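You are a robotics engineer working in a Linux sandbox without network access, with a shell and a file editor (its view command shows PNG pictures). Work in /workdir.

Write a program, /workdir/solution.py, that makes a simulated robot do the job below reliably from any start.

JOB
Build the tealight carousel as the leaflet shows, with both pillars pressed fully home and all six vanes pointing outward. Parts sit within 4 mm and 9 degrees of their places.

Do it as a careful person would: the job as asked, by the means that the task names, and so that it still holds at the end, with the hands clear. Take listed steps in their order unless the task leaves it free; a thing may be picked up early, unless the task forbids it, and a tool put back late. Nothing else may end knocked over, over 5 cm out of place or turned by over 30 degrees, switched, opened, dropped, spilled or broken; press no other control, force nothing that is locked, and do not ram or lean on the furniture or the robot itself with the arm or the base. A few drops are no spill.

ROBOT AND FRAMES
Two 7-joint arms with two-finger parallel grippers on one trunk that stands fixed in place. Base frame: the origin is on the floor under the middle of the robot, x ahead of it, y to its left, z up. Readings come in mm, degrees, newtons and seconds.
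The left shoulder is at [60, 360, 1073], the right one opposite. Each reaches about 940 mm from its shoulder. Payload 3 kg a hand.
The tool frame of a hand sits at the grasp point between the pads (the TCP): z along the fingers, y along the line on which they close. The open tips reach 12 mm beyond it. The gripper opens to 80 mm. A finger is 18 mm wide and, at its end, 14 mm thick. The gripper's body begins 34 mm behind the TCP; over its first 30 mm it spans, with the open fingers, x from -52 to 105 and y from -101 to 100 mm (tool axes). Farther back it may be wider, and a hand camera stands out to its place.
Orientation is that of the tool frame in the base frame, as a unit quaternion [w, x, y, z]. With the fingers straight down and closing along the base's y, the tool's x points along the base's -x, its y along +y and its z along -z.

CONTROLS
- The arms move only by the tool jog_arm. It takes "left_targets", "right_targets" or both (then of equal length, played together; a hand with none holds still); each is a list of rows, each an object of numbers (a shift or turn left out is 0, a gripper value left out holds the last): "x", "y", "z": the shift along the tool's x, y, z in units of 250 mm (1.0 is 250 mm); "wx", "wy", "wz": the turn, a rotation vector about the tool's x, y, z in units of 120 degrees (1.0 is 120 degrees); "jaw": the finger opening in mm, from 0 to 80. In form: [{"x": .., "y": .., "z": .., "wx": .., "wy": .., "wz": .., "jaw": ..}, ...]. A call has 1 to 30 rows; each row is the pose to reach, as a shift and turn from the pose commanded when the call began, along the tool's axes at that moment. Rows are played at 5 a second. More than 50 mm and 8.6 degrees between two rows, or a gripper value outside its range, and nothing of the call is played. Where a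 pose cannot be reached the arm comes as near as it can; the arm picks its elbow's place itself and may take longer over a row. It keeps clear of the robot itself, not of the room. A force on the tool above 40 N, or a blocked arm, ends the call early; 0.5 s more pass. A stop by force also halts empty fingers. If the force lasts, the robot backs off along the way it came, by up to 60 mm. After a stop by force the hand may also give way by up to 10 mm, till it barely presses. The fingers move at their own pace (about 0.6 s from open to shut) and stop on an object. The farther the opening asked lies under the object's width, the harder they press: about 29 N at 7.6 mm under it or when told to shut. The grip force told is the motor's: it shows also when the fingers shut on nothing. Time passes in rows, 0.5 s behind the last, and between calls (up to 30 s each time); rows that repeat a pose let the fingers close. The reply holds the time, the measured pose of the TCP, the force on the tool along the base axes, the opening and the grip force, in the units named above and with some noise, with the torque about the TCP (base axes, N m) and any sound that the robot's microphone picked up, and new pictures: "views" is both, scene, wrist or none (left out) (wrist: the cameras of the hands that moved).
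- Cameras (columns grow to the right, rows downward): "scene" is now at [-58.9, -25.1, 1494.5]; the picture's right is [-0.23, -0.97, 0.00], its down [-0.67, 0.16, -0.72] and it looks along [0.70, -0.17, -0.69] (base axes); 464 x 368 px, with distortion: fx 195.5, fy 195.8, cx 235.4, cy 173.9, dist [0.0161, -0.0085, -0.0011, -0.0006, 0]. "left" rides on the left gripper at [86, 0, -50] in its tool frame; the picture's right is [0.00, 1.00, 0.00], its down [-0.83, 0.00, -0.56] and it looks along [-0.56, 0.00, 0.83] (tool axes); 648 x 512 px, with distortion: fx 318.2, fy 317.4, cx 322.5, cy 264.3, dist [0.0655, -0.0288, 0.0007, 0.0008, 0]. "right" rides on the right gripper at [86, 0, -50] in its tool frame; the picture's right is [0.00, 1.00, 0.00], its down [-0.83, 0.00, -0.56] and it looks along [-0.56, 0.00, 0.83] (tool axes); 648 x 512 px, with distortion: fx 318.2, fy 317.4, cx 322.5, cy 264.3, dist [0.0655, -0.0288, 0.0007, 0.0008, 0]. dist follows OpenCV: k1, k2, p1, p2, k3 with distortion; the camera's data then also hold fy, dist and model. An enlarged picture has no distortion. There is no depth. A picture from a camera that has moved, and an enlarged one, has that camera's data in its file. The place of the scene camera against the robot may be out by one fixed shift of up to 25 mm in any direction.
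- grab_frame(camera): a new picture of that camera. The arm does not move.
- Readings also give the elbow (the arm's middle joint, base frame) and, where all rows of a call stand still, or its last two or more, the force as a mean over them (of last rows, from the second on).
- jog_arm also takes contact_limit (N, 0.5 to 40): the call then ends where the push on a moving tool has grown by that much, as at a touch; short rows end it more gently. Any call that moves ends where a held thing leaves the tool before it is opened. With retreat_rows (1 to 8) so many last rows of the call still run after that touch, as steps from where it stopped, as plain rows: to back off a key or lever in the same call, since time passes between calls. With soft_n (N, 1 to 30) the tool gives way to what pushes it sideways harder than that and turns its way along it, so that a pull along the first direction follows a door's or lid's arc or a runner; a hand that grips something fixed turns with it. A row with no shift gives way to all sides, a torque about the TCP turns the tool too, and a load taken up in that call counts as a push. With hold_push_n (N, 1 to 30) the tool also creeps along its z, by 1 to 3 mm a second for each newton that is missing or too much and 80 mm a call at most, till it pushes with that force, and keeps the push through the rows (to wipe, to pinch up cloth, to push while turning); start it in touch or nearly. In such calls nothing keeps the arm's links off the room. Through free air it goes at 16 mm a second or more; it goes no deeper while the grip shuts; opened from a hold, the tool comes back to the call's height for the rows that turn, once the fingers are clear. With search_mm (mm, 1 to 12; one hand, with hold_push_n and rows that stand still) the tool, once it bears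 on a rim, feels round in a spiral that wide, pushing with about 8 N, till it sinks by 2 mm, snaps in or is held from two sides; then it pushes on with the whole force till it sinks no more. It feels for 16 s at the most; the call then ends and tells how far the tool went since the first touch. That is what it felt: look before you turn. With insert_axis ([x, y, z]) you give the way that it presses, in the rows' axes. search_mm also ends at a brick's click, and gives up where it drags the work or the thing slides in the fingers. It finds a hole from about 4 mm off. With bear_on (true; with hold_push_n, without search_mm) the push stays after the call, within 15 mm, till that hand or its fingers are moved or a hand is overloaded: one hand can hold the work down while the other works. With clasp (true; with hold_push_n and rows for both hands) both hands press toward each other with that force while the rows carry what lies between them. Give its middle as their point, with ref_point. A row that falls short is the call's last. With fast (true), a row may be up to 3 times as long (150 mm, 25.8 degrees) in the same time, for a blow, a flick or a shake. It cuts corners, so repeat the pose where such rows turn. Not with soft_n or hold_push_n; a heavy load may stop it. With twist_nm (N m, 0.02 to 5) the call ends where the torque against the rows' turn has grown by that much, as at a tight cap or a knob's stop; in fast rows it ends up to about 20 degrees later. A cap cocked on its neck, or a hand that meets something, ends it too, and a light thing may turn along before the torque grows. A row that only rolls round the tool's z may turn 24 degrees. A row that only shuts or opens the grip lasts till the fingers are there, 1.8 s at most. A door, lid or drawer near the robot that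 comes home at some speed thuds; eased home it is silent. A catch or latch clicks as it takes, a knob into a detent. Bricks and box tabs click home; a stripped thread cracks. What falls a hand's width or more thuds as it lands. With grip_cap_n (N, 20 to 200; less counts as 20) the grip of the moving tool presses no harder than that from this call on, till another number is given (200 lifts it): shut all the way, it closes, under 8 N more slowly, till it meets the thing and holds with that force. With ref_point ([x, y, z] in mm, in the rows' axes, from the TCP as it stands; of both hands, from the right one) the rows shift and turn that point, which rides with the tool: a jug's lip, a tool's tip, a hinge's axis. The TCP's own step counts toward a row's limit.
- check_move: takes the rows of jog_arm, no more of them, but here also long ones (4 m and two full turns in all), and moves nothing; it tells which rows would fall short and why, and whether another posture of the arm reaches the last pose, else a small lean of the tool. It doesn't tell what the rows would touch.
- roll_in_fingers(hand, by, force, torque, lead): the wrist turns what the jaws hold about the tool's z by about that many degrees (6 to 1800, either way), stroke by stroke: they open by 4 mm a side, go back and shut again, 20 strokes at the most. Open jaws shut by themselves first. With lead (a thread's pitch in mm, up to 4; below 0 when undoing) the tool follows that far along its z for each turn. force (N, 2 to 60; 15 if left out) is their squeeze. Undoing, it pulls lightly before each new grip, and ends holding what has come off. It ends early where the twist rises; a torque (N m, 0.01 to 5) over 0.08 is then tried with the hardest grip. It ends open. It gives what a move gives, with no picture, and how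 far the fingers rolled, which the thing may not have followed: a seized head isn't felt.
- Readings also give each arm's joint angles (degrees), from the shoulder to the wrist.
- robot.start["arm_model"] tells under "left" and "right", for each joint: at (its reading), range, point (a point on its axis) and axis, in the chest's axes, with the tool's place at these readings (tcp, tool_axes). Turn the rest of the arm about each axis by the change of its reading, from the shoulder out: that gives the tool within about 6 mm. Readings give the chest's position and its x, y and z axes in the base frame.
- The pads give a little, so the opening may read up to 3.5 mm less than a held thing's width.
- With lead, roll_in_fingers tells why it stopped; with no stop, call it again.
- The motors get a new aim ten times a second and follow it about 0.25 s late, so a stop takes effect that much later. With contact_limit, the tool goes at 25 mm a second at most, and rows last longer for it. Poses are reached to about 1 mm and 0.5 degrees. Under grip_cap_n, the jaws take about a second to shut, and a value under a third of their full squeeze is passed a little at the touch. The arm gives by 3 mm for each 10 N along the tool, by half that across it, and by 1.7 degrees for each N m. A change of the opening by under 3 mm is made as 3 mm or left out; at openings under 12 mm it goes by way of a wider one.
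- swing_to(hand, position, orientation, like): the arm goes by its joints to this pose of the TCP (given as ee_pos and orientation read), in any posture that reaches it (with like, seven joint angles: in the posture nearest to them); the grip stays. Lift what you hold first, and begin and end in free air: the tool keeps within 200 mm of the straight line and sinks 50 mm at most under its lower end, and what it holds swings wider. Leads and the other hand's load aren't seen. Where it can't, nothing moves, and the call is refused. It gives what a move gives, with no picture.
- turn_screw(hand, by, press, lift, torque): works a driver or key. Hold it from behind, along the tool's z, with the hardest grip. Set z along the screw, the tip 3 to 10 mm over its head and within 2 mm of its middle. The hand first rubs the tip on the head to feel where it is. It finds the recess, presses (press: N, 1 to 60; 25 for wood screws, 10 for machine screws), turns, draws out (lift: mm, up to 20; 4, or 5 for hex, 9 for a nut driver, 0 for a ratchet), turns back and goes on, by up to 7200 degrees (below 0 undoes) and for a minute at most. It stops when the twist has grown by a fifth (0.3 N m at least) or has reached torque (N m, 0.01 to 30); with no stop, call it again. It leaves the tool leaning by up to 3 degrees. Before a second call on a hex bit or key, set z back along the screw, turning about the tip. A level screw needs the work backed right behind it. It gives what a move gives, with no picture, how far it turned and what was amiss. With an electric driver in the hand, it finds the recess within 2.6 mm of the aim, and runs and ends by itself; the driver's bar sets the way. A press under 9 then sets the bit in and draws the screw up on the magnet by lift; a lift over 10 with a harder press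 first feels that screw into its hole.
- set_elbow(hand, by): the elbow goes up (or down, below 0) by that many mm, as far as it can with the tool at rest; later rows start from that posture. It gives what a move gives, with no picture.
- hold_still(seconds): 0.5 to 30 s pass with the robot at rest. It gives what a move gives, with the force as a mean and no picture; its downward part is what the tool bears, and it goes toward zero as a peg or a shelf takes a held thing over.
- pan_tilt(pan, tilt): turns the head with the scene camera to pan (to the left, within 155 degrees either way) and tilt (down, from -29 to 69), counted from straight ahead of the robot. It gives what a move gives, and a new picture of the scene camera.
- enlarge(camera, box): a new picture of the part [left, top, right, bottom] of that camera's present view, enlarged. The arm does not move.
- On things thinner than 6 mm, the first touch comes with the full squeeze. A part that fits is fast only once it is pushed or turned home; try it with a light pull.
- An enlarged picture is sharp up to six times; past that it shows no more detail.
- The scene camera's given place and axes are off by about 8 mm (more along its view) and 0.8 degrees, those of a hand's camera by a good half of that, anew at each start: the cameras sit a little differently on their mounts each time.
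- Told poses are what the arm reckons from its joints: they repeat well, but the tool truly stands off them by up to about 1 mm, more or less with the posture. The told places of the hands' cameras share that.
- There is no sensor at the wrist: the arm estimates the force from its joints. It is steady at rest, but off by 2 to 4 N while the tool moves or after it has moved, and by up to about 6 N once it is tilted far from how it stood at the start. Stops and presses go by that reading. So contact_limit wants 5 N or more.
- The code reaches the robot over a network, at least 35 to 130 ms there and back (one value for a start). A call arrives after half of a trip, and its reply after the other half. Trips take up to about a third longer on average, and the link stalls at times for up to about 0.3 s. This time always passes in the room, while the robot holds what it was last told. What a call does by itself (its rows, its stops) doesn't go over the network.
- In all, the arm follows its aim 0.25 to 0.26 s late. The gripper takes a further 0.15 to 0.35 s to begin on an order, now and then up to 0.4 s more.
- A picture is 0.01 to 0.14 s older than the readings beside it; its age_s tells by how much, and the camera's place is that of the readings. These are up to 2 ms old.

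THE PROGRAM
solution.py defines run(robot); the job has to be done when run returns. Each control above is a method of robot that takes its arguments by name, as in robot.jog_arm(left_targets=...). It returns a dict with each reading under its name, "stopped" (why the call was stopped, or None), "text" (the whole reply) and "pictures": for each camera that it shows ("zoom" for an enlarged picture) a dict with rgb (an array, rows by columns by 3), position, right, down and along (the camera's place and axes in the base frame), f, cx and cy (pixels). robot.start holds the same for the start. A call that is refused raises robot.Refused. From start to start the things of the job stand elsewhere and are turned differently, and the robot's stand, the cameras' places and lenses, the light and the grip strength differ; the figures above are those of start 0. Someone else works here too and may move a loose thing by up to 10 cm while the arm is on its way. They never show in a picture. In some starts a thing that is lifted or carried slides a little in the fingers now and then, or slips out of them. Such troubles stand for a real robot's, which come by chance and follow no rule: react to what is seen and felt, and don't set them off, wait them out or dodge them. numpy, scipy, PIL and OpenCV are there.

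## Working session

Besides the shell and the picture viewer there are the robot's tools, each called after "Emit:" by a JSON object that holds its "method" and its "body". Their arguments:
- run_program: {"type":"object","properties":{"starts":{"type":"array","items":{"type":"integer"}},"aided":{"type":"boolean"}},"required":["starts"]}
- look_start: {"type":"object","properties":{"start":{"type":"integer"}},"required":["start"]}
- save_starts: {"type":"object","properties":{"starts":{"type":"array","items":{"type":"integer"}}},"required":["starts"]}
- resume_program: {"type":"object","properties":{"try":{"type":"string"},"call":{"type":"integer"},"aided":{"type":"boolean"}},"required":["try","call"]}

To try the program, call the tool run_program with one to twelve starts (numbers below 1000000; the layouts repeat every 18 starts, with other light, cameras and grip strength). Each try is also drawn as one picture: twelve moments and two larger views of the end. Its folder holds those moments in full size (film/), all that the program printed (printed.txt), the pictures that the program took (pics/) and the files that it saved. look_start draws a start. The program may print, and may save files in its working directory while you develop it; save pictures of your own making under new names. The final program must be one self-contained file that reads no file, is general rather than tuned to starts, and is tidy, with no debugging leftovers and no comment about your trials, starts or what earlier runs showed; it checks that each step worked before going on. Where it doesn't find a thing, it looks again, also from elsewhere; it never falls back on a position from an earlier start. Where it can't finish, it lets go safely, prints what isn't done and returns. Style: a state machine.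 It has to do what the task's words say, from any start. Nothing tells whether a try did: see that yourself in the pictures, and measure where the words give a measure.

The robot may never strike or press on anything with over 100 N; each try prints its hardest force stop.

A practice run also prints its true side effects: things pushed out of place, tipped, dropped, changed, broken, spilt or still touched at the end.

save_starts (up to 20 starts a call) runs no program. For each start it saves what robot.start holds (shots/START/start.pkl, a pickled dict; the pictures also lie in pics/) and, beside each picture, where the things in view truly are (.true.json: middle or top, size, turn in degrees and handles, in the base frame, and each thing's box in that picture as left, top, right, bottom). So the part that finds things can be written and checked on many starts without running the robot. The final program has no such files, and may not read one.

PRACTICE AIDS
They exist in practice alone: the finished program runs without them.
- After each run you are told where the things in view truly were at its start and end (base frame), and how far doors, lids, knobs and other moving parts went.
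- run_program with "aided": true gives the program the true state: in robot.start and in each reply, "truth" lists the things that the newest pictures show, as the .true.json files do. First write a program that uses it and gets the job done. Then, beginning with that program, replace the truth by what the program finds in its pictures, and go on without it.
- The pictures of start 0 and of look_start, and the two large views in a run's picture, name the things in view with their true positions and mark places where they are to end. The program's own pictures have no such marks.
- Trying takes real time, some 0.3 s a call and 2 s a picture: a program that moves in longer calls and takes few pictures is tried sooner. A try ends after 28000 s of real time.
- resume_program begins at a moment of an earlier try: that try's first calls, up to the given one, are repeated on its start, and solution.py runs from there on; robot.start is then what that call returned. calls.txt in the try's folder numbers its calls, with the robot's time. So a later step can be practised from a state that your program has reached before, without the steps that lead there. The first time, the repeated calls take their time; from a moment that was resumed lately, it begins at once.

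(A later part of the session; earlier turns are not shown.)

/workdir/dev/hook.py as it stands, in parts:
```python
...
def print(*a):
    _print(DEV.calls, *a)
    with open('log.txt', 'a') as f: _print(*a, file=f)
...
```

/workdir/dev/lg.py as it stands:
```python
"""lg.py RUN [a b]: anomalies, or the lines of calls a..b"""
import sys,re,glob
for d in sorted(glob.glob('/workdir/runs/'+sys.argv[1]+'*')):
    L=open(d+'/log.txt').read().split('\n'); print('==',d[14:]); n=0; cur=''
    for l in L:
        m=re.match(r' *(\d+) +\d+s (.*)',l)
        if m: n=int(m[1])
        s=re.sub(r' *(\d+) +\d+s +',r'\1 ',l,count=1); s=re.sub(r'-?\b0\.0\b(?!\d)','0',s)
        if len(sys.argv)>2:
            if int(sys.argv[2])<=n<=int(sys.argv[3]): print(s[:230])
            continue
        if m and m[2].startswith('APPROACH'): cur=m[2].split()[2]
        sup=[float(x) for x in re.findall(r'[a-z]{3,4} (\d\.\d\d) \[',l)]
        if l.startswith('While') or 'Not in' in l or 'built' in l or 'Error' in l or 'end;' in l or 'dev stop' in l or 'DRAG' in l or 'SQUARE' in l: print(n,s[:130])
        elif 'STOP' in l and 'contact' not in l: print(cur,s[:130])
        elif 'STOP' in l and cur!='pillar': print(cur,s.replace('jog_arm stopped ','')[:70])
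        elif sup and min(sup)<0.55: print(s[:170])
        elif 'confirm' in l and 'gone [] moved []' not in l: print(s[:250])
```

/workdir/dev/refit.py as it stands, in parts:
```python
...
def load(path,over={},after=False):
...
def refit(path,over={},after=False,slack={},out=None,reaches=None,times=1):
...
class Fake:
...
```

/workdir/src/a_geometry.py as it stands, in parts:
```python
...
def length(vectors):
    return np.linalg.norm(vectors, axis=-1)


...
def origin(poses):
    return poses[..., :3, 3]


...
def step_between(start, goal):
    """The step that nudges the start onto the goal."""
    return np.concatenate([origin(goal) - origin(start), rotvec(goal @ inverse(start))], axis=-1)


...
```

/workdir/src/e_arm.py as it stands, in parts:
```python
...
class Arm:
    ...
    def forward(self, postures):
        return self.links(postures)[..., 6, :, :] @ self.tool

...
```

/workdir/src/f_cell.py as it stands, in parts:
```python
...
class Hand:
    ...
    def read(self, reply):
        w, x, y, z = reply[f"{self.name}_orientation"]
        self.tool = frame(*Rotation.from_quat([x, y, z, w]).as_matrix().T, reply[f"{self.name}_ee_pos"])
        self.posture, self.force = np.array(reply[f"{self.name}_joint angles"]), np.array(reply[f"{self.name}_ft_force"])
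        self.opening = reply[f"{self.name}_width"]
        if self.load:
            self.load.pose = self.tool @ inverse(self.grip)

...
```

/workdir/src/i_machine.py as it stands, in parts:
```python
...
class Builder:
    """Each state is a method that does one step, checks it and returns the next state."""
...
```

```bash
cd /workdir && cat src/i_machine.py && grep -h "POSTURE\|SOUND\|REFUSED" runs/022_*/log.txt | head -60
```

```text
# ---------------------------------------------------------------------------------------------------------------------
# The state machine
# ---------------------------------------------------------------------------------------------------------------------

HOVER, NEAR = 25.0, 4.0
TOUCH, PRESS, DRAG_PUSH = 8.0, 30.0, 5.0
MOST_TWIST = 30.0
MOST_PICKS, MOST_MISHAPS = 10, 25
# Where the parts that spin freely are taken to turn them: height and width.
SPIN_GRIPS = {TURNTABLE: (SPINDLE_TOP - 6, 5.6), HUB: (HUB_TOP + 25, 16.0)}


def around(point, radius):
    return point + radius * np.concatenate([np.eye(3), -np.eye(3)])


class Builder:
    """Each state is a method that does one step, checks it and returns the next state."""

    def __init__(self, robot):
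        self.cell = Cell(robot)
        self.seats = leaflet()
        self.stock, self.planner = Stock(self.cell, self.seats), Planner(self.cell)
        self.seat = self.hand = self.plan = self.outlook = None
        self.picks, self.spins, self.mishaps, self.inspected = {}, {}, 0, False

    def run(self):
        state = self.survey
        while state:
            try:
                state = state()
            except Mishap as mishap:
                print(f"While in state '{state.__name__}': {mishap}.")
                self.mishaps += 1
                state = self.recover if self.mishaps < MOST_MISHAPS else self.finish

    # States

    def survey(self):
        self.stock.survey()
        if not self.seats[0].part:
            raise Mishap("the base is not in sight")
        self.inspected = True
        return self.choose

    def choose(self):
        """Settles on the next step of the leaflet."""
        cell = self.cell
        seat = self.seat = self.next_seat()
        if seat and not seat.part:
            self.outlook = self.planner.outlook(seat.shape, seat.pose(), seat.depth + HOVER)
        for hand in cell.hands:
            if hand.load:
                self.hand = hand
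                return self.route
        if seat is None:
            return self.survey if not self.inspected else self.spin if self.spin_needed() else self.finish
        if seat.part:
            return self.press
        if self.spin_needed():
            return self.spin
        self.picks[seat] = self.picks.get(seat, 0) + 1
        if self.picks[seat] > MOST_PICKS:
            return self.finish
        parts = [part for part in cell.parts if part.shape is seat.shape and not part.seat]
        if not parts:
            raise Mishap(f"no {seat.shape.name} is in sight")
        goals = [other.pose() for other in self.seats if other.shape is seat.shape and not other.part]
        self.plan = self.planner.next_pick(parts, goals, self.outlook[0])
        if self.plan.cost > min(costs.min() for costs in self.outlook[0].values()) + AWKWARD:
            drag = self.planner.drag(self.plan.part, self.outlook[0])
            if drag.cost < min(self.plan.cost, BLOCKED):
                self.plan = drag
                return self.drag
        if self.plan.cost >= BLOCKED:
            raise Mishap(f"there is no way to get at a {seat.shape.name}")
        return self.approach

    def approach(self):
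        """Brings the open hand before the part, and looks whether that lies as it was thought to."""
        cell, pick = self.cell, self.plan
        hand, part, expected = pick.hand, pick.part, pick.part.pose @ pick.approach
        cell.set_jaws(hand, pick.opening + PLAY)
        self.go_near(hand, backed(expected), pick.posture)
        self.look_at(hand, part)
        self.hand, self.inspected = hand, False
        if length(step_between(expected, part.pose @ pick.approach)) > 6:
            return self.choose
        return self.square_up if pick.skew[2] > MOST_TWIST else self.grasp

    def square_up(self):
        """Turns a part that lies too much askew for a grasp, by half shutting the fingers around it."""
        cell, pick = self.cell, self.plan
        cell.slide_freely(pick.hand, backed(pick.part.pose @ pick.approach, 2.0), 5.0, contact_limit=TOUCH)
        cell.set_jaws(pick.hand, span(pick.width, pick.skew[0], 5.0))
        self.open_and_leave(pick.hand)
        cell.parts.remove(pick.part)
        return self.survey

    def drag(self):
        """Pulls a flat part out of a corner."""
        cell, (_, touch, pull) = self.cell, self.plan
        hand, part = touch.hand, touch.part
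        cell.set_jaws(hand, 0)
        self.go_near(hand, backed(part.pose @ touch.approach), touch.posture)
        self.look_at(hand, part)
        cell.slide_freely(hand, raised(part.pose @ touch.approach, 3.0), 5.0, contact_limit=TOUCH)
        cell.press_down(hand, DRAG_PUSH, np.zeros(3), 8)
        cell.press_down(hand, DRAG_PUSH, pull, 25)
        cell.slide(hand, raised(hand.tool, DRAG_LIFT), 5.0)
        cell.slide(hand, backed(hand.tool, BACK_OFF - DRAG_LIFT))
        cell.parts.remove(part)
        return self.survey

    def grasp(self):
        cell, pick, hand, part = self.cell, self.plan, self.hand, self.plan.part
        self.planner.failures.append(part.pose @ pick.approach)
        self.close_on(hand, part, pick.approach, pick.width)
        part.pose = hand.tool @ inverse(pick.grip)
        hand.take(part)
        cell.slide_freely(hand, raised(hand.tool), 8.0)
        roll, _, twist = pick.skew
        if not self.sees(hand, part, np.add(IN_FINGERS, (twist / 20, roll / 20, 0, roll / 4, 0, twist / 4))):
            cell.slide(hand, raised(hand.tool, -LIFT), 4.0, contact_limit=TOUCH)
            self.let_go(hand)
            raise Mishap(f"the {part.shape.name} didn't lie in the fingers as it should")
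        self.planner.failures.pop()
        return self.route

    def route(self):
        """Chooses for the load between its seat, a stop on the table and the other hand."""
        planner, hand, seat = self.planner, self.hand, self.seat
        shape, other = hand.load.shape, self.cell.other(hand)
        if seat is None or seat.shape is not shape or seat.part:
            options = [(planner.stop(hand, np.zeros(len(shape.usual))), self.put_down)]
        else:
            held, lying = self.outlook
            spins = GRASPS[shape].spins
            needs_spin = (shape in SPIN_GRIPS) * (heading(spins).round() % (360 / max(shape.symmetry, 1)) != 0)
            options = [(planner.seating(hand, seat.pose() @ spins, 3.0 * needs_spin, seat.depth + HOVER), self.insert)]
            if STOP_COST + lying.min(initial=np.inf) < options[0][0].cost:
                options.append((planner.stop(hand, lying), self.put_down))
            if SWAP_COST + held[other].min() < min(plan.cost for plan, _ in options):
                options.append((planner.swap(hand, held), self.hand_over))
        self.plan, state = min(options, key=lambda option: option[0].cost)
        if self.plan.cost >= BLOCKED:
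            raise Mishap(f"there is no way on for the {shape.name}")
        return state

    def put_down(self):
        hand, move, part = self.hand, self.plan, self.hand.load
        self.go_near(hand, raised(move.pose) @ hand.grip, move.posture)
        self.sees(hand, part, IN_FINGERS)
        self.cell.slide(hand, raised(move.pose, -0.5) @ hand.grip, 4.0, contact_limit=TOUCH)
        self.let_go(hand)
        part.pose = move.pose
        return self.choose

    def hand_over(self):
        cell, swap, giver, part = self.cell, self.plan, self.hand, self.hand.load
        taker = cell.other(giver)
        cell.set_jaws(taker, swap.width + PLAY)
        cell.travel(giver, swap.giver)
        cell.travel(taker, swap.taker)
        if not self.sees(taker, part, (2, 2, 2, 2, 6, 2), giver):
            raise Mishap(f"the {part.shape.name} can't be made out between the hands")
        self.close_on(taker, part, swap.grip, swap.width)
        giver.drop()
        taker.take(part)
        self.hand = taker
        self.open_and_leave(giver)
        self.sees(taker, part, IN_FINGERS)
        cell.park(giver)
        return self.route

    def insert(self):
        """Lines the load up over each gate of its seat and lowers it through, feeling for anything in the way."""
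        cell, hand, seat, move = self.cell, self.hand, self.seat, self.plan
        spin = inverse(seat.pose()) @ move.pose

        def tool_at(height):
            return seat.pose(height) @ spin @ hand.grip

        def left_to_go():
            return seat.misfit(hand.load.pose)[1]

        if seat.shape is BEAM:
            # From straight above, the beam hides its pins from the hand's own camera.
            self.go_near(hand, shift(-50 * X) @ tool_at(seat.depth + HOVER) @ shift(35 * X), move.posture)
            self.stock.measure({guide.part: BUILT_IN[guide.shape] for guide in seat.guides}, [hand], seat.sights())
        self.go_near(hand, tool_at(seat.depth + HOVER), move.posture)
        self.post_observer(hand, move.posture)
        self.measure_seat(hand.load, seat.depth + HOVER / 2)
        if length(step_between(hand.tool, tool_at(seat.depth + HOVER))) > 15:
            raise Mishap(f"the {seat.shape.name} or its place has moved")
        for gate, goal in zip(seat.gates, [gate + NEAR for gate in seat.gates[1:]] + [-0.8]):
            for _ in range(4):
                for _ in range(3):
                    cell.slide_freely(hand, tool_at(gate + NEAR), 5.0, contact_limit=2 * TOUCH)
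                    self.measure_seat(hand.load, gate)
                    if length(step_between(seat.pose(gate + NEAR) @ spin, hand.load.pose) * (1, 1, 0, 0.4, 0.4, 0.2)) < 0.7:
                        break
                if goal > 0:
                    cell.slide(hand, tool_at(gate - 8), 2.0, contact_limit=TOUCH)
                if goal < 0 or left_to_go() < gate - 6:
                    cell.slide(hand, tool_at(goal), 2.0, contact_limit=TOUCH * (2 if seat.shape is PILLAR else 1))
                if left_to_go() < max(goal, 0) + (seat.depth / 2 if seat.shape is PILLAR else 1.5):
                    break
            else:
                cell.slide(hand, tool_at(seat.depth + HOVER))
                raise Mishap(f"the {seat.shape.name} won't go in")
        return self.release

    def release(self):
        cell, hand, seat, part = self.cell, self.hand, self.seat, self.hand.load
        self.let_go(hand)
        self.measure_seat(part, 0.0)
        if not seat.holds(part):
            raise Mishap(f"the {seat.shape.name} doesn't sit right")
        seat.fill(part)
        return self.choose

    def press(self):
        """Presses the pillar home with a fingertip on its pin."""
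        cell, seat = self.cell, self.seat
        self.picks[seat] = self.picks.get(seat, 0) + 1
        if self.picks[seat] > MOST_PICKS:
            return self.finish
        pick = self.planner.poke(seat.part, (PILLAR_HEIGHT + PIN_HEIGHT) * Z)
        if pick.cost >= BLOCKED:
            raise Mishap("there is no way to get at the top of the pillar")
        hand = self.hand = pick.hand
        cell.set_jaws(hand, 0)
        self.go_near(hand, backed(seat.part.pose @ pick.approach), pick.posture)
        cell.slide_freely(hand, backed(seat.part.pose @ pick.approach, 3.0), 8.0, contact_limit=TOUCH)
        cell.press_down(hand, PRESS, np.zeros(3), 20)
        seat.part.pose = seat.pose(np.clip(seat.misfit(hand.tool @ inverse(pick.grip))[1], 0, seat.depth))
        cell.slide(hand, backed(hand.tool))
        self.post_observer(hand, hand.posture)
        self.measure_seat(seat.part, 0.0)
        seat.pressed = seat.misfit(seat.part.pose)[1] < 0.8
        self.inspected = False
        return self.choose

    def spin(self):
        """Turns the turntable or the hub on its axis."""
        cell, (seat, degrees) = self.cell, self.spin_needed()
        part, self.spins[seat] = seat.part, self.spins.get(seat, 0) + 1
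        degrees, pick = min(((way, self.planner.spin(part, *SPIN_GRIPS[part.shape], way))
                             for way in {degrees, degrees - 360 * np.sign(degrees) * (abs(degrees) > 120)}),
                            key=lambda option: option[1].cost)
        if pick.cost >= BLOCKED:
            raise Mishap(f"there is no way to turn the {part.shape.name}")
        hand = self.hand = pick.hand
        cell.set_jaws(hand, pick.width + PLAY)
        self.go_near(hand, backed(part.pose @ pick.grip), pick.posture)
        points = around(carry(part.pose, HUB_TOP * Z)[0], 50)
        self.stock.measure({part: BUILT_IN[part.shape]}, [hand], np.vstack([points, origin(part.pose @ pick.grip)]))
        self.close_on(hand, part, pick.grip, pick.width)
        turned = part.pose @ about(Z, np.linspace(0, degrees, int(abs(degrees) / 7) + 3))
        if cell.jog(hand, turned @ inverse(part.pose) @ hand.tool):
            raise Mishap(f"the {part.shape.name} won't turn")
        part.move_to(turned[-1])
        self.open_and_leave(hand)
        self.stock.measure({part: BUILT_IN[part.shape]}, [hand], points)
        self.inspected = False
        return self.choose

    def recover(self):
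        """Gets the hands out of whatever they were in the middle of."""
        cell = self.cell
        for hand in cell.hands:
            if not hand.load and cell.gap(hand) < PLAY / 2 + 2:
                self.open_and_leave(hand)
            for _ in range(4):
                if cell.gap(hand) < PLAY / 2:
                    cell.slide(hand, raised(hand.tool, 20.0), 5.0, contact_limit=2 * TOUCH)
        for hand in cell.hands:
            if hand.load and not self.sees(hand, hand.load, np.multiply(IN_FINGERS, 2)) and self.finds_stop(hand):
                return self.put_down
        return self.survey

    def finish(self):
        for hand in self.cell.hands:
            try:
                if hand.load and self.finds_stop(hand):
                    self.put_down()
                self.cell.park(hand)
            except Mishap as mishap:
                print(f"While clearing the hands: {mishap}.")
        missing = [seat.shape.name for seat in self.seats if not seat.done]
        print("Not in place: " + ", ".join(missing) + "." if missing else "The carousel is built.")

    # What the states share

    def next_seat(self):
        """An open seat of the leaflet's first unfinished step.

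        Of the trees' seats it is the nearer one, of the vanes' the one that least overhangs the way to the loose vanes.
        """
        seats = [seat for seat in self.seats if not seat.done]
        seats = [seat for seat in seats if seat.shape is seats[0].shape]
        spots = [part.centre - 60 * X for part in self.cell.at_rest() if part.shape is VANE and not part.seat]

        def drawback(seat):
            if seat.shape is VANE:
                return sum(np.exp(-length((carry(seat.pose(), 80 * X)[0] - spot)[:2]) / 60) for spot in spots)
            return seat.pose()[0, 3] if seat.shape is TREE else 0

        return min(seats, key=drawback, default=None)

    def spin_needed(self):
        """The seat whose part has to be turned before the next step, and by how much.

        A tree's hole has to face the robot. Before the hub goes on and at the end, the leaflet's picture counts.
        """
        shape = self.seat.shape if self.seat else None
        if shape in (TREE, HUB, None):
            seat = self.seat.parent if shape else self.seats[-1].parent
            degrees = heading(inverse(seat.part.pose) @ seat.pose()) + np.arange(0, 360, 90 if shape is TREE else 360 / seat.shape.symmetry)
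            degrees = (degrees + 180) % 360 - 180
            costs = (seat.part.pose @ about(Z, degrees) @ self.seat.place)[:, 0, 3] if shape is TREE else np.abs(degrees)
            if abs(degrees[costs.argmin()]) > (15 if shape is TREE else 3) and self.spins.get(seat, 0) < 4:
                return seat, degrees[costs.argmin()]
        return None

    def finds_stop(self, hand):
        """Plans to put the hand's load down anywhere on the table, and tells whether that can be done."""
        self.hand, self.plan = hand, self.planner.stop(hand, np.zeros(len(hand.load.shape.usual)))
        return self.plan.cost < BLOCKED

    def go_near(self, hand, tool, posture):
        """Brings the tool to a pose near the one that it has in the posture."""
        self.cell.travel(hand, hand.arm.solve(tool[None], posture[None])[0][0], posture)

    def close_on(self, hand, part, approach, width):
        self.cell.slide_freely(hand, part.pose @ approach, 5.0, contact_limit=TOUCH)
        self.cell.set_jaws(hand, 0)
        if not width - 4.5 < hand.opening < width + 3:
            raise Mishap(f"the {hand.name} fingers stand at {hand.opening:.1f} mm, not on the {part.shape.name}")

    def let_go(self, hand):
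        hand.drop()
        self.open_and_leave(hand)

    def open_and_leave(self, hand):
        self.cell.set_jaws(hand, min(hand.opening + PLAY, 80))
        self.cell.slide(hand, backed(hand.tool), 8.0)

    def look_at(self, hand, part):
        if not self.sees(hand, part, RESTING):
            self.cell.parts.remove(part)
            raise Mishap(f"the {part.shape.name} is not where it was")

    def sees(self, hand, part, slack, *helpers):
        """Measures the part, and tells whether the pictures bear its pose out."""
        support = self.stock.measure({part: slack}, [hand, *helpers], around(part.centre, part.shape.radius + 12))
        return support[part] > SEEN

    def post_observer(self, hand, posture):
        """Brings the other hand's camera to where it sees the seat from the side."""
        seat, observer = self.seat, self.cell.other(hand)
        leaving = hand.arm.solve(backed(hand.arm.forward(posture))[None], posture[None])[0][0]
        vantages = self.planner.vantage(observer, seat.sights(), seat.part, [posture, leaving])
        if not any(self.cell.try_travel(observer, vantage) for vantage in vantages):
            raise Mishap(f"the {observer.name} camera can't get a view")
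        self.stock.register(observer)

    def measure_seat(self, part, height):
        """Measures the part against what bears it, with both cameras."""
        seat, hand = self.seat, self.hand
        loose = {guide.part: BUILT_IN[guide.shape] for guide in seat.guides}
        loose[part], reach = (IN_FINGERS, 3.0) if hand.load else (LET_GO, 5.0)
        points = np.vstack([around(origin(seat.pose(height)), 45), seat.sights(), carry(part.pose, part.shape.corners)])
        support = self.stock.measure(loose, [hand, self.cell.other(hand)], points, reach)
        if support.pop(part) < 0.42:
            raise Mishap(f"the {part.shape.name} is not where it should be")
        if max(support.values()) < 0.42:
            raise Mishap(f"the place for the {part.shape.name} is not where it was")


def run(robot):
    Builder(robot).run()
  7    8s    POSTURE right off [5.0 0.0 -5.2 -0.0 0.6 0.1 -0.6]
261  431s    POSTURE right off [0.8 -0.2 -1.8 0.5 -4.6 0.1 4.6]
262  432s    POSTURE right off [-1.4 0.1 1.0 0.2 -4.1 -0.1 3.4]
353  582s    SOUND jog_arm heard: snap
390  637s    SOUND jog_arm heard: snap
415  672s    POSTURE right off [5.6 -0.1 -5.9 0.1 0.8 -0.0 -0.6]
618 1009s    POSTURE left off [4.6 -0.1 -4.4 -0.1 -0.8 0.1 0.6]
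618 1009s    REFUSED swing_to it found no way there; nothing moved {'position': [585.13, 0.59, 1288.07], 'orientation': [0.17, -0.59, 0.65, 0.44], 'like': [13.59, 11.03, 6.3, 84.93, 55.01, 87.48, -69.28]} [('left', '[-3.9 -9.7 -5.4 131.2 -1.0 58.4 -8.7]'), ('right', '[-9.1 72.2 -5.9 52.7 -30.4 29.5 -135.3]')]
635 1042s    REFUSED swing_to it found no way there; nothing moved {'position': [755.83, -234.28, 1075.09], 'orientation': [-0.31, 0.46, -0.59, 0.59], 'like': [39.85, 57.45, -0.99, 48.43, -121.56, 17.31, -133.98]} [('left', '[21.9 51.4 7.0 68.6 -24.7 52.0 -126.5]'), ('right', '[-4.7 -9.8 -4.6 131.5 -0.8 58.1 -9.0]')]
637 1047s    POSTURE left off [1.8 0.4 -4.2 -0.6 2.9 -1.6 0.6]
638 1048s    POSTURE left off [2.5 0.5 -5.7 -0.8 4.3 -1.8 0.8]
868 1390s    POSTURE right off [6.9 -0.2 -7.0 0.2 0.0 -0.4 0.1]
889 1426s    POSTURE left off [4.1 -0.1 -3.9 -0.0 -0.7 -0.0 0.6]
  7   10s    POSTURE right off [5.2 0.0 -5.1 -0.0 0.5 -0.0 -0.1]
 79  140s    POSTURE right off [4.3 0.1 -4.6 -0.0 1.1 0.1 -0.6]
140  230s    POSTURE right off [9.2 -0.0 -9.4 -0.0 0.4 0.1 -0.5]
282  422s    POSTURE right off [5.9 -0.1 -6.1 0.1 0.4 -0.2 0.1]
338  496s    POSTURE right off [5.2 0.1 -5.4 -0.2 0.9 0.3 -0.3]
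541  760s    POSTURE right off [5.4 -0.1 -5.5 0.2 0.1 -0.2 -0.0]
562  795s    POSTURE right off [4.5 -0.2 -4.3 -0.0 -0.9 -0.0 1.0]
  7    7s    POSTURE right off [5.4 0.1 -5.6 -0.1 0.6 0.0 -0.5]
335  532s    SOUND jog_arm heard: snap
373  589s    SOUND jog_arm heard: snap
542  849s    REFUSED swing_to it found no way there; nothing moved {'position': [797.36, -213.29, 1046.64], 'orientation': [-0.04, -0.7, 0.71, -0.03], 'like': [12.35, 44.41, 0.6, 55.43, -5.89, 82.65, -75.35]} [('left', '[-8.2 -9.6 -1.2 131.2 -0.3 58.5 -9.4]'), ('right', '[-7.5 56.6 -2.0 49.7 12.1 67.8 78.2]')]
709 1115s    POSTURE left off [4.4 -0.0 -4.0 0.1 -1.0 -0.3 0.6]
736 1161s    POSTURE left off [4.1 -0.1 -4.0 0.2 -0.6 -0.3 0.2]
791 1245s    POSTURE right off [9.2 0.0 -9.3 0.1 0.3 -0.1 -0.1]
  1    3s    POSTURE left off [4.0 -0.1 -4.0 0.1 0.8 -0.0 -0.5]
  7    8s    POSTURE right off [5.2 0.0 -5.5 -0.0 0.8 -0.1 -0.5]
 58  124s    POSTURE left off [-11.4 -0.1 11.5 -0.1 0.3 0.1 -0.3]
 76  147s    POSTURE left off [5.6 -0.1 -5.7 0.1 0.0 -0.1 -0.1]
293  462s    SOUND jog_arm heard: snap
331  517s    SOUND jog_arm heard: snap
436  674s    POSTURE left off [4.5 0.0 -4.3 -0.2 -0.8 0.3 0.8]
446  687s    POSTURE right off [3.2 1.4 2.8 12.8 -1.2 -17.0 -4.7]
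446  687s    SOUND swing_to heard: thud
515  805s    POSTURE right off [6.6 0.1 -6.8 -0.1 0.7 0.0 -0.7]
546  857s    REFUSED swing_to it found no way there; nothing moved {'position': [739.55, -330.07, 882.38], 'orientation': [0.02, -0.24, 0.94, 0.26], 'like': [-7.95, 40.71, 4.72, 88.0, 29.39, 63.17, -49.0]} [('left', '[19.6 44.8 0.2 54.8 -0.2 80.4 -73.6]'), ('right', '[-10.2 49.3 0.2 65.9 -25.1 41.5 -130.5]')]
607  954s    POSTURE right off [9.8 10.9 -15.6 -33.1 -61.6 6.1 -23.5]
620  970s    POSTURE right off [6.5 0.1 -6.7 -0.1 0.9 0.1 -0.7]
807 1252s    POSTURE right off [6.2 0.0 -6.3 0.1 0.7 0.1 -0.4]
```

```bash
cd /workdir && cat src/h_stock.py; python3 dev/lg.py 022_start7 585 645
```

```text
# ---------------------------------------------------------------------------------------------------------------------
# The leaflet: which part goes where, in its order
# ---------------------------------------------------------------------------------------------------------------------

RING_DEPTH, PIN_DEPTH, TRUNK_DEPTH, SPINDLE_DEPTH = 4.5, 20.7, 6.0, 15.7
PIN_HEIGHT = PILLAR.corners[:, 2].max() - PILLAR_HEIGHT
KIT = {BASE: 1, BEAM: 1, PILLAR: 2, TURNTABLE: 1, HUB: 1, TEALIGHT: 4, FINIAL: 2, TREE: 2, VANE: 6}


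class Seat:
    """The place of a part on the part in the parent seat. The depth is how far the two slide into each other."""

    def __init__(self, shape, parent=None, place=HERE, depth=0.0):
        self.shape, self.parent, self.place, self.depth = shape, parent, place, depth
        self.guides, self.gates, self.children = [parent], [depth], []
        self.part, self.pressed = None, False
        if parent:
            parent.children.append(self)

    @property
    def done(self):
        return self.part is not None and (self.pressed or self.shape is not PILLAR)

    def fill(self, part):
        if self.part:
            self.part.seat = None
        self.part, self.pressed = part, self.pressed and part is self.part
        if part:
            part.seat = self

    def pose(self, height=0.0):
        """The pose of its part at that height over home."""
        return self.parent.part.pose @ self.place @ shift(height * Z)

    def sights(self):
        """The points that have to be in view while the part goes in."""
        return carry(self.pose(self.depth), [(0, 0, 2), (0, 0, 25), *circle(8, 4, corners=4)])

    def misfit(self, pose):
        """How far aside, how high and how askew a part at this pose is."""
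        spins = GRASPS[self.shape].spins
        steps = step_between(self.pose() @ spins, pose)
        step = steps[length(steps[:, 3:]).argmin()]
        return length(step[:2]), step[2], length(step[3:5] if spins is ALL_ROUND else step[3:])

    def holds(self, part):
        aside, height, askew = self.misfit(part.pose)
        return aside < 2.5 and askew < 7 and -3 < height < (self.depth if self.shape is PILLAR else 2.5)


class BeamSeat(Seat):
    """The beam first passes the spindle's tip, wherever that leans, and then the pins of the pillars."""

    def __init__(self, base, turntable, pillars):
        place = shift((BASE_TOP + PILLAR_HEIGHT) * Z)
        super().__init__(BEAM, base, place, SPINDLE_TOP - PIN_DEPTH - PILLAR_HEIGHT)
        self.guides, self.gates = [turntable, *pillars], [self.depth, PIN_HEIGHT]

    def pose(self, height=0.0):
        turntable, *pillars = (seat.part for seat in self.guides)
        pins = np.array([carry(pillar.pose, (PILLAR_HEIGHT + PIN_HEIGHT) * Z)[0] for pillar in pillars])
        along = unit((pins[1] - pins[0]) * (1, 1, 0))
        pose = frame(along, np.cross(Z, along), Z, pins.mean(0) + (height - PIN_HEIGHT) * Z)
        if height > self.depth - 15:
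            pose[:2, 3] = carry(turntable.pose, SPINDLE_TOP * Z)[0, :2]
        return pose

    def sights(self):
        pins = carry(self.pose(), [(x, 0, z) for x in (-PILLAR_X, 0, PILLAR_X) for z in (4, PIN_HEIGHT + 2)])
        return np.vstack([pins, super().sights()])


def leaflet():
    base = Seat(BASE)
    tealights = [Seat(TEALIGHT, base, shift((*ring, BASE_TOP + RING_HEIGHT - RING_DEPTH)), RING_DEPTH) for ring in RINGS]
    turntable = Seat(TURNTABLE, base, shift((BASE_TOP - PIN_DEPTH) * Z) @ about(Z, 90.0), PIN_DEPTH)
    trees = [Seat(TREE, turntable, shift((x, 0, DISC_TOP - TRUNK_DEPTH)), TRUNK_DEPTH) for x in (-TREE_X, TREE_X)]
    pillars = [Seat(PILLAR, base, shift((x, 0, BASE_TOP)), -PILLAR.corners[:, 2].min()) for x in (-PILLAR_X, PILLAR_X)]
    beam = BeamSeat(base, turntable, pillars)
    finials = [Seat(FINIAL, pillar, shift((PILLAR_HEIGHT + BEAM_TOP) * Z), PIN_HEIGHT - BEAM_TOP) for pillar in pillars]
    hub = Seat(HUB, turntable, shift((SPINDLE_TOP - SPINDLE_DEPTH) * Z) @ about(Z, 90.0), SPINDLE_DEPTH)
    vanes = [Seat(VANE, hub, place, -VANE.corners[:, 2].min()) for place in VANE_SEATS]
    return [base, *tealights, turntable, *trees, *pillars, beam, *finials, hub, *vanes]


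# ---------------------------------------------------------------------------------------------------------------------
# Taking stock: where everything is
# ---------------------------------------------------------------------------------------------------------------------

USUAL_TOP = 740.0
IN_REACH = np.array([(530, -660), (980, 200.0)])
SURE, SEEN = 0.8, 0.58

# How far a thing may be from where it is thought to be.
RESTING, LET_GO = (3, 3, 0.8, 2, 2, 6), (1.5, 1.5, 1.5, 4, 4, 4)
IN_FINGERS = (1.5, 0.4, 1.5, 0.7, 6, 0.7)
BUILT_IN = {BASE: (1.5, 1.5, 0.4, 0.1, 0.1, 1), TURNTABLE: (1, 1, 0.5, 1, 1, 5), PILLAR: (1, 1, 0.5, 0.4, 0.4, 0.01),
            HUB: (1.5, 1.5, 0.8, 2, 2, 5)}

# Hand, place of the tool, its turn and its lean: first counted from the robot, then from the racks.
FIRST_LOOKS = [("left", (640, 180, 1050), 0, 0), ("right", (630, -160, 1050), 0, 0),
               ("right", (630, -380, 1050), 0, 0), ("left", (640, 0, 1050), 0, 0)]
CLOSER_LOOKS = [("left", (5, 155, 310), 180, 15), ("left", (-35, 125, 310), -90, 0), ("right", (-15, -435, 300), 0, 0),
                ("right", (-35, -355, 310), -88, 0), ("right", (-25, -205, 310), 88, 0)]


class Stock:
    """Keeps the cell's knowledge of the bench in step with the pictures."""

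    def __init__(self, cell, seats):
        self.cell, self.seats, self.surveys = cell, seats, 0

    def survey(self):
        """Looks over the whole bench, from other places each time, and accounts for all parts."""
        cell = self.cell
        views = self.overlook(FIRST_LOOKS, np.zeros(3))
        calibrated = bool(cell.fixtures)
        if not calibrated:
            for hand in cell.hands:
                self.learn_camera(hand, [view for view in views if view.hand == hand.name])
            self.find_bench(views)
        views += self.overlook(CLOSER_LOOKS, origin(cell.fixtures[0].pose))
        self.surveys += 1
        self.confirm(views)
        self.assign(views)
        for shape in KIT:
            while self.is_missing(shape) and self.find(shape, views):
                if not calibrated and shape in (BASE, PILLAR, HUB):
                    self.calibrate(views)
        if not calibrated:
            self.calibrate(views)
        self.assign(views)

    def overlook(self, looks, anchor):
        cell, views = self.cell, []
        for name, place, yaw, lean in looks:
            hand = getattr(cell, name)
            jitter = RANDOM.uniform(-1, 1, 6) * (30, 30, 0, 0, 0, 25) * min(self.surveys, 1)
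            tool = nudged(shift(anchor + place) @ about(Y, -lean) @ about(Z, yaw) @ DOWNWARD, jitter)
            posture = cell.clear_posture(hand, tool)
            if posture is not None and cell.try_travel(hand, posture):
                view = cell.look(hand)
                view.blockers += [Body(holder.load.shape, holder.load.pose) for holder in cell.hands if holder.load]
                view.pads = Body(OPEN_PADS, hand.tool)
                views.append(view)
        return views

    @staticmethod
    def learn_camera(hand, views):
        """Finds the camera's colour cast from the mat, and roughly its true place from the hand's own pads."""
        spots = np.column_stack([RANDOM.uniform((570, -500), (900, 50), (3000, 2)), np.full(3000, USUAL_TOP)])
        pixels = [view.project(spots)[0] for view in views]
        tones = [sample(view.rgb, at[None])[0, view.shows(at)] for view, at in zip(views, pixels)]
        hand.cast = np.median(chroma(np.concatenate(tones)), axis=0)
        for view in views:
            view.cast = hand.cast
        offsets = np.array(list(itertools.product((-6, 0, 6), repeat=3)))
        hand.mount_error = hand.mount_error @ camera_error([view.pads for view in views], views, [], offsets)

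    def register(self, hand):
        """Finds, by what has been built, how far the hand's camera is off its told pose in the present posture."""
        built = [seat.part for seat in self.seats if seat.part and seat.shape not in (TREE, VANE)]
        view = self.cell.look(hand, np.vstack([carry(part.pose, part.shape.corners) for part in built]))
        offsets = np.array(list(itertools.product((-4, 0, 4), (-4, 0, 4), (0,))))
        hand.sag = hand.sag @ camera_error(built, [view], self.cell.scene(), offsets)

    def find_bench(self, views):
        found = search(RACKS, views, [], IN_REACH, shift(USUAL_TOP * Z))
        if found.score < SURE - 0.2:
            self.surveys += 1
            raise Mishap("the racks are not in sight")
        self.cell.fixtures = [Body(shape, found.pose) for shape in (RACKS, BENCH, SURROUNDINGS)]
        self.calibrate(views)

    def calibrate(self, views):
        """Fits the cameras' places on the hands together with all that has been found."""
        cell, racks = self.cell, self.cell.fixtures[0]
        evidence = [Evidence(view, RACKS, cell.parts) for view in views]
        racks.pose = max((on_edges(RACKS, racks.pose @ shift(x * X), views, evidence, cell.parts, (3, 3, 2, 0.1, 0.1, 1))
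                          for x in (-8, 0, 8)), key=lambda find: find.score).pose
        loose = {body: (5, 5, 4, 0.1, 0.1, 3) if body.shape in (RACKS, BASE) else (4, 4, 3, 2, 2, 5)
                 for body in [racks] + cell.parts} | {view.pads: FIXED for view in views}
        errors = fit(loose, views, cell.scene(), (6.0, 3.0, 2.0, 1.2), mounts=True)[1]
        for hand in cell.hands:
            hand.mount_error = hand.mount_error @ errors[hand.name]
        for view in views:
            view.pose = view.pose @ errors[view.hand]
        cell.top = np.percentile([carry(body.pose, body.shape.corners)[:, 2].min() for body in [racks] + cell.parts], 35)
        for body in cell.fixtures:
            body.pose = shift((*origin(racks.pose)[:2], cell.top))

    def find(self, shape, views):
        """Adds the likeliest further part of this shape, if the views leave little doubt of it."""
        cell = self.cell
        area = origin(cell.fixtures[0].pose)[:2] + np.array([(-260, -620), (185, 200)])
        found = search(shape, views, cell.at_rest(), area, cell.fixtures[0].pose)
        if found.score > SURE:
            cell.parts.append(Body(shape, found.pose))
        return found.score > SURE

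    def confirm(self, views):
        """Fits the parts where they were last seen, and forgets those that are no longer there."""
        cell = self.cell
        built = [seat.part for seat in self.seats if seat.part]
        for part in built + [part for part in cell.parts if part not in built and part.grip is None]:
            if part.shape is BASE and not self.is_there(part, views):
                part.move_to(search(BASE, views, cell.at_rest(*built), IN_REACH, cell.fixtures[0].pose).pose)
            if part.seat and part.shape in (BASE, TURNTABLE, HUB):
                self.align(part, views)
            if not self.is_there(part, views):
                cell.parts.remove(part)

    def is_there(self, part, views):
        """Whether the views show the part's outline. If so, it is fitted to that."""
        before = part.pose
        seen = fit({part: BUILT_IN.get(part.shape, RESTING) if part.seat else RESTING}, views, self.cell.at_rest(),
                   (4.0, 2.0, 1.0))[0][part] > SEEN
        if not seen:
            part.move_to(before)
        return seen

    def align(self, part, views):
        """Finds how a round part is turned: by what is built on it, or else by its holes."""
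        riders = [rider for rider in part.riders if rider.shape in (TEALIGHT, TREE, VANE)]
        if riders:
            evidence = [Evidence(view, riders[0].shape, self.cell.at_rest(*riders)) for view in views]
            yaws = np.arange(-180, 180.0)
            poses = part.pose @ about(Z, yaws)
            scores = np.mean([rating(rider.shape, poses @ inverse(part.pose) @ rider.pose, evidence, 4.0)
                              for rider in riders], 0)
            part.move_to(poses[(scores - 0.03 * (yaws != 0) - np.abs(yaws) / 1800).argmax()])
        else:
            part.move_to(spun(part.shape, part.pose, views))

    def assign(self, views):
        """Tells from the parts' poses which seats are filled, and looks in the open ones for parts that are missing."""
        cell = self.cell
        for seat in self.seats:
            parts = [part for part in cell.at_rest() if part.shape is seat.shape]
            if seat.parent:
                ready = all(guide.part for guide in seat.guides)
                parts = [part for part in parts if ready and seat.holds(part)]
                if ready and not parts and self.is_missing(seat.shape):
                    part = Body(seat.shape, seat.pose())
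                    parts = [part] if self.is_there(part, views) and seat.holds(part) else []
                    cell.parts += parts
            seat.fill(parts[0] if parts else None)

    def is_missing(self, shape):
        return sum(part.shape is shape for part in self.cell.parts) < KIT[shape]

    def measure(self, loose, hands, points, reach=3.0):
        """Fits the loose parts to close-ups of the points, as the first of the hands reckons. Returns their support."""
        cell = self.cell
        views = [cell.look(hand, points) for hand in hands]
        drift = {hand.name: 1.2 for hand in hands[1:]} | {hands[0].name: 0.05}
        for part in loose:
            catch_up(part, loose[part], views, cell.scene(), drift)
        support = fit(loose, views, cell.scene(), np.geomspace(reach, 0.6, 3), drift)[0]
        for hand in cell.hands:
            if hand.load in loose:
                hand.take(hand.load)
        return support
== 022_start7
586 m088 hub 0.95 [0.1 0.1 0 0 0 0.2] | vane 0.97 [-0.2 0 0 -0.1 0.1 0.1] misfit [0.2 16.9 0.3] drift [0.1 -0.1 0.2]
587 slide right off [0.5 -0.5 0.2 -0.3 0.2 -0.1] F [0.2 4.0 2.4] [0.5 2.0 2.7]
592 m089 hub 0.92 [0 0 -0.1 -2.2 0.1 -0.4] | vane 0.89 [0.1 1.3 -0.1 -3.6 -1.9 -0.4] misfit [0.3 0.3 2.6] drift [0 0 0.1]
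592 APPROACH right vane cost 10.0 at [786.3 -500.8 754.6] tilt 6 w 12.8 skew [-6.6 0 12.1] part tilt 82
597 m090 vane 0.95 [0.3 0.5 0.6 0.7 -0.1 0.2] drift 
602 m091 vane 0.94 [1.4 -0.5 -2.0 -2.1 1.3 -0.1] drift 
602 HAND_OVER right cost 9.5 opening 12.2
607 POSTURE right off [9.8 10.9 -15.6 -33.1 -61.6 6.1 -23.5]
607 STOP swing_to stopped (right hand): the arm was blocked (hand on something outside)
While in state 'hand_over': the right arm was held up: stopped (right hand): the arm was blocked (hand on something outside); the commanded pose is now the measured one.
607 RECOVER 
608 slide right off [-1.0 -1.0 -2.6 0 0.3 0] F [0.7 1.9 1.6] [0.8 0.6 0.6]
613 m092 vane 0.94 [0.3 0 0.2 1.2 -0.9 0.2] drift 
613 SURVEY 
620 POSTURE right off [6.5 0.1 -6.7 -0.1 0.9 0.1 -0.7]
640 confirm: gone [] moved [('beam', '[3.2 -1.4 0.4 0.1 1.0 0.1]'), ('finial', '[2.6 -1.5 0.7 0.3 0.9 -8.3]'), ('finial', '[2.4 -1.8 0.9 -0.5 0 3.8]'), ('hub', '[4.4 -2.0 0 -0.4 2.0 -62.1]'), ('vane', '[24.5 -14.5 -0.5 0 3.8 -62.0
640 parts 20 seated 15 top 739.4 [794.9 -25.1 739.4]
640 HAND_OVER right cost 9.6 opening 12.2
```

```bash
cd /workdir && cat dev/refit.py | head -50; cat runs/022_start7/calls.txt | sed -n 600,612p | cut -c1-400; python3 - <<'E'
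import pickle, numpy as np
np.set_printoptions(precision=1, suppress=True, linewidth=200)
S=[]
with open('runs/022_start7/swings.pkl','rb') as f:
    while True:
        try: S.append(pickle.load(f))
        except EOFError: break
for s in S:
    if 600<=s['call']<=608: print(s['call'], s['hand'], s['a'], s['like'], s['b'], 'dt %.1f t %.1f'%(s['dt'], s['t']), s['stopped'])
s=[s for s in S if s['call']==607][0]
print(s['sound'])
E
```

```text
import glob,pickle,sys
exec('\n\n'.join(open(f).read() for f in sorted(glob.glob('/workdir/src/*.py'))))
np.set_printoptions(precision=1,suppress=True,linewidth=200)
SH={S.name:S for S in list(KIT)+[RACKS,BENCH,SURROUNDINGS]}
def f1(v): return '[' + ' '.join('%.1f' % x for x in np.ravel(v)) + ']'
def load(path,over={},after=False):
    d=pickle.load(open(path,'rb')); S=dict(SH,**over); loose={}
    for n,before,grip,sl,aft in d['loose']:
        b=Body(S[n],aft if after else before); b.grip=grip; loose[b]=sl
    scene=[Body(S[n],p) for n,p in d['scene']]+list(loose); views=[]
    for v in d['views']:
        bl=[Body(hand_shape(round(o),h!=v['hand']),t) for h,t,o in d['hands']]
        views.append(View(dict(rgb=cv2.imdecode(v['jpg'],1),f=v['f'],cx=v['cx'],cy=v['cy']),v['pose'],v['hand'],v['cast'],bl))
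    return loose,views,scene,d
def refit(path,over={},after=False,slack={},out=None,reaches=None,times=1):
    loose,views,scene,d=load(path,over,after); before={b:b.pose for b in loose}; piv={b:b.pivot for b in loose}
    loose={b:slack.get(b.shape.name,s) for b,s in loose.items()}
    for _ in range(times): sup=fit(loose,views,scene,reaches or d['reaches'],d['drift'])[0]
    txt=' | '.join('%s %.2f %s'%(b.shape.name[:4],sup[b],f1(step_between(HERE,inverse(piv[b])@b.pose@inverse(before[b])@piv[b]))) for b in loose)
    if out:
        ims=[]
        for v in views:
            v.pose=v.fitted; im=np.clip(v.rgb[...,::-1]*1.2,0,255).astype('u1').copy()
            for b in loose:
                pts=outline(b,v,scene,200)[0]
                if len(pts):
                    for x,y in v.project(carry(b.pose,pts))[0]: cv2.circle(im,(int(x*16),int(y*16)),8,(255,255,0),-1,cv2.LINE_AA,4)
            ims.append(cv2.resize(im[::-1,::-1],(648,512)))
        cv2.imwrite(out,np.hstack(ims))
    return txt,sup,loose
class Fake:
    Refused=Exception
    def __init__(s,start): s.start=start
def load_sv(path):
    d=pickle.load(open(path,'rb')); cp=d['cp']; b=Builder(Fake(cp['start'])); c=b.cell
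    c.fixtures=[Body(S,cp['anchor']) for S in (RACKS,BENCH,SURROUNDINGS)]; c.top=cp['anchor'][2,3]; c.parts=[Body(SH[n],p) for n,p in cp['parts']]
    for s,(i,pr) in zip(b.seats,cp['seats']): s.fill(None if i is None else c.parts[i]); s.pressed=pr
    views=[]
    for v in d['views']:
        bl=[Body(SH[n] if n in SH else Shape(n,[Lump(x) for x in L]),p) for n,p,L in v['blockers']]
        views.append(View(dict(rgb=cv2.imdecode(v['jpg'],1),f=v['f'],cx=v['cx'],cy=v['cy']),v['pose'],v['hand'],v['cast'],bl))
    for i in d['held']: c.parts[i].grip=HERE; c.right.load=c.parts[i]
    return b,views
def sheet(views,bodies,scene,out='/workdir/pics/m.png',cols=3):
    ims=[]
    for v in views:
        im=np.clip(v.rgb[...,::-1]*1.1,0,255).astype('u1').copy()
        for b in bodies:
            pts=outline(b,v,scene,120)[0]
            if len(pts):
600 940.9 s jog_arm
601 941.9 s hold_still
602 942.0 s enlarge
603 944.5 s jog_arm
604 947.0 s swing_to
605 949.5 s swing_to
606 950.7 s swing_to
607 953.9 s swing_to
608 955.6 s jog_arm
609 957.4 s jog_arm
610 959.1 s jog_arm
611 960.9 s jog_arm
612 961.9 s hold_still
604 left [  42.2   38.5    2.1   94.5 -149.9   46.3  -54.6] [ 16.9  14.5   0.6 112.9 -75.   52.3 -32. ] [ 18.5  14.4  -1.2 113.  -74.9  51.9 -31.9] dt 0.0 t 2.5 None
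605 left [ 18.5  14.4  -1.2 113.  -74.9  51.9 -31.9] [ -8.5  -9.6  -1.  131.3  -0.2  58.3  -9.3] [ -6.5  -9.7  -2.9 131.5  -0.6  58.2  -9. ] dt 0.0 t 2.5 None
606 right [-13.7  54.2   2.1  77.4   6.6  47.  -77.5] [ -5.8  43.    1.   89.6   6.4  49.  -65. ] [ -6.1  43.    1.5  89.7   5.8  49.1 -64.8] dt 0.1 t 1.2 None
607 right [ -6.1  43.    1.5  89.7   5.8  49.1 -64.8] [ 3.2 45.8 10.2 97.  79.2 89.9 62.8] [13.  56.7 -5.4 63.9 17.6 96.  39.3] dt 0.0 t 3.2 stopped (right hand): the arm was blocked (hand on something outside); the commanded pose is now the measured one

right_elbow: [363.0, -298.1, 1178.1]
the right wrist leant on something, up to 42 N
chest position: [-0.5, 0.2, 1073.2]
chest axes: [[1.0, 0.0, 0.0005], [0.0, 1.0, 0.0], [-0.0005, 0.0, 1.0]]
head pan, tilt: [-16.0, 35.6]
hardest press of base, trunk or arm so far: 41 N
stops so far: 1
stopped (right hand): the arm was blocked (hand on something outside); the commanded pose is now the measured one
```

```bash
cd /workdir && cat > dev/t24.py <<'E'
exec(open('/workdir/dev/refit.py').read())
import matplotlib; matplotlib.use('Agg')
E
python3 -c "import matplotlib" ; cat > dev/t24.py <<'E'
exec(open('/workdir/dev/refit.py').read())
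def swings(run):
    S=[]
    with open(f'/workdir/runs/{run}/swings.pkl','rb') as f:
        while True:
            try: S.append(pickle.load(f))
            except EOFError: break
    return S
rows=[]
for run in ['022_start6','022_start7','022_start10','022_start12']:
    cp=pickle.load(open(sorted(glob.glob(f'/workdir/runs/{run}/cp*.pkl'))[0],'rb'))
    b=Builder(Fake(cp['start'])); c=b.cell
    for s in swings(run):
        h=getattr(c,s['hand']); d=np.abs(s['b']-s['a']); P=h.arm.forward(np.linspace(s['a'],s['b'],20))
        path=length(np.diff(origin(P),axis=0)).sum(); turn=sum(length(step_between(P[i],P[i+1])[3:]) for i in range(19))
        rows.append((run,s['call'],s['t']-s['dt'],d,path,turn,s))
pickle.dump(rows,open('/workdir/dev/sw.pkl','wb'))
rows.sort(key=lambda r:r[3].max())
for r in rows[::8]: print(r[0][4:],r[1],'T %.2f'%r[2],r[3],'path %.0f turn %.0f'%(r[4],r[5]))
print(len(rows))
E
python3 dev/t24.py
```

```text
Traceback (most recent call last):
  File "<string>", line 1, in <module>
    import matplotlib
ModuleNotFoundError: No module named 'matplotlib'
Traceback (most recent call last):
  File "/workdir/dev/t24.py", line 12, in <module>
    b=Builder(Fake(cp['start'])); c=b.cell
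  File "<string>", line 1994, in __init__
  File "<string>", line 1076, in __init__
  File "<string>", line 988, in __init__
  File "<string>", line 888, in __init__
  File "<string>", line 868, in tube
  File "<string>", line 67, in levelled
TypeError: 'numpy.float64' object is not callable
```

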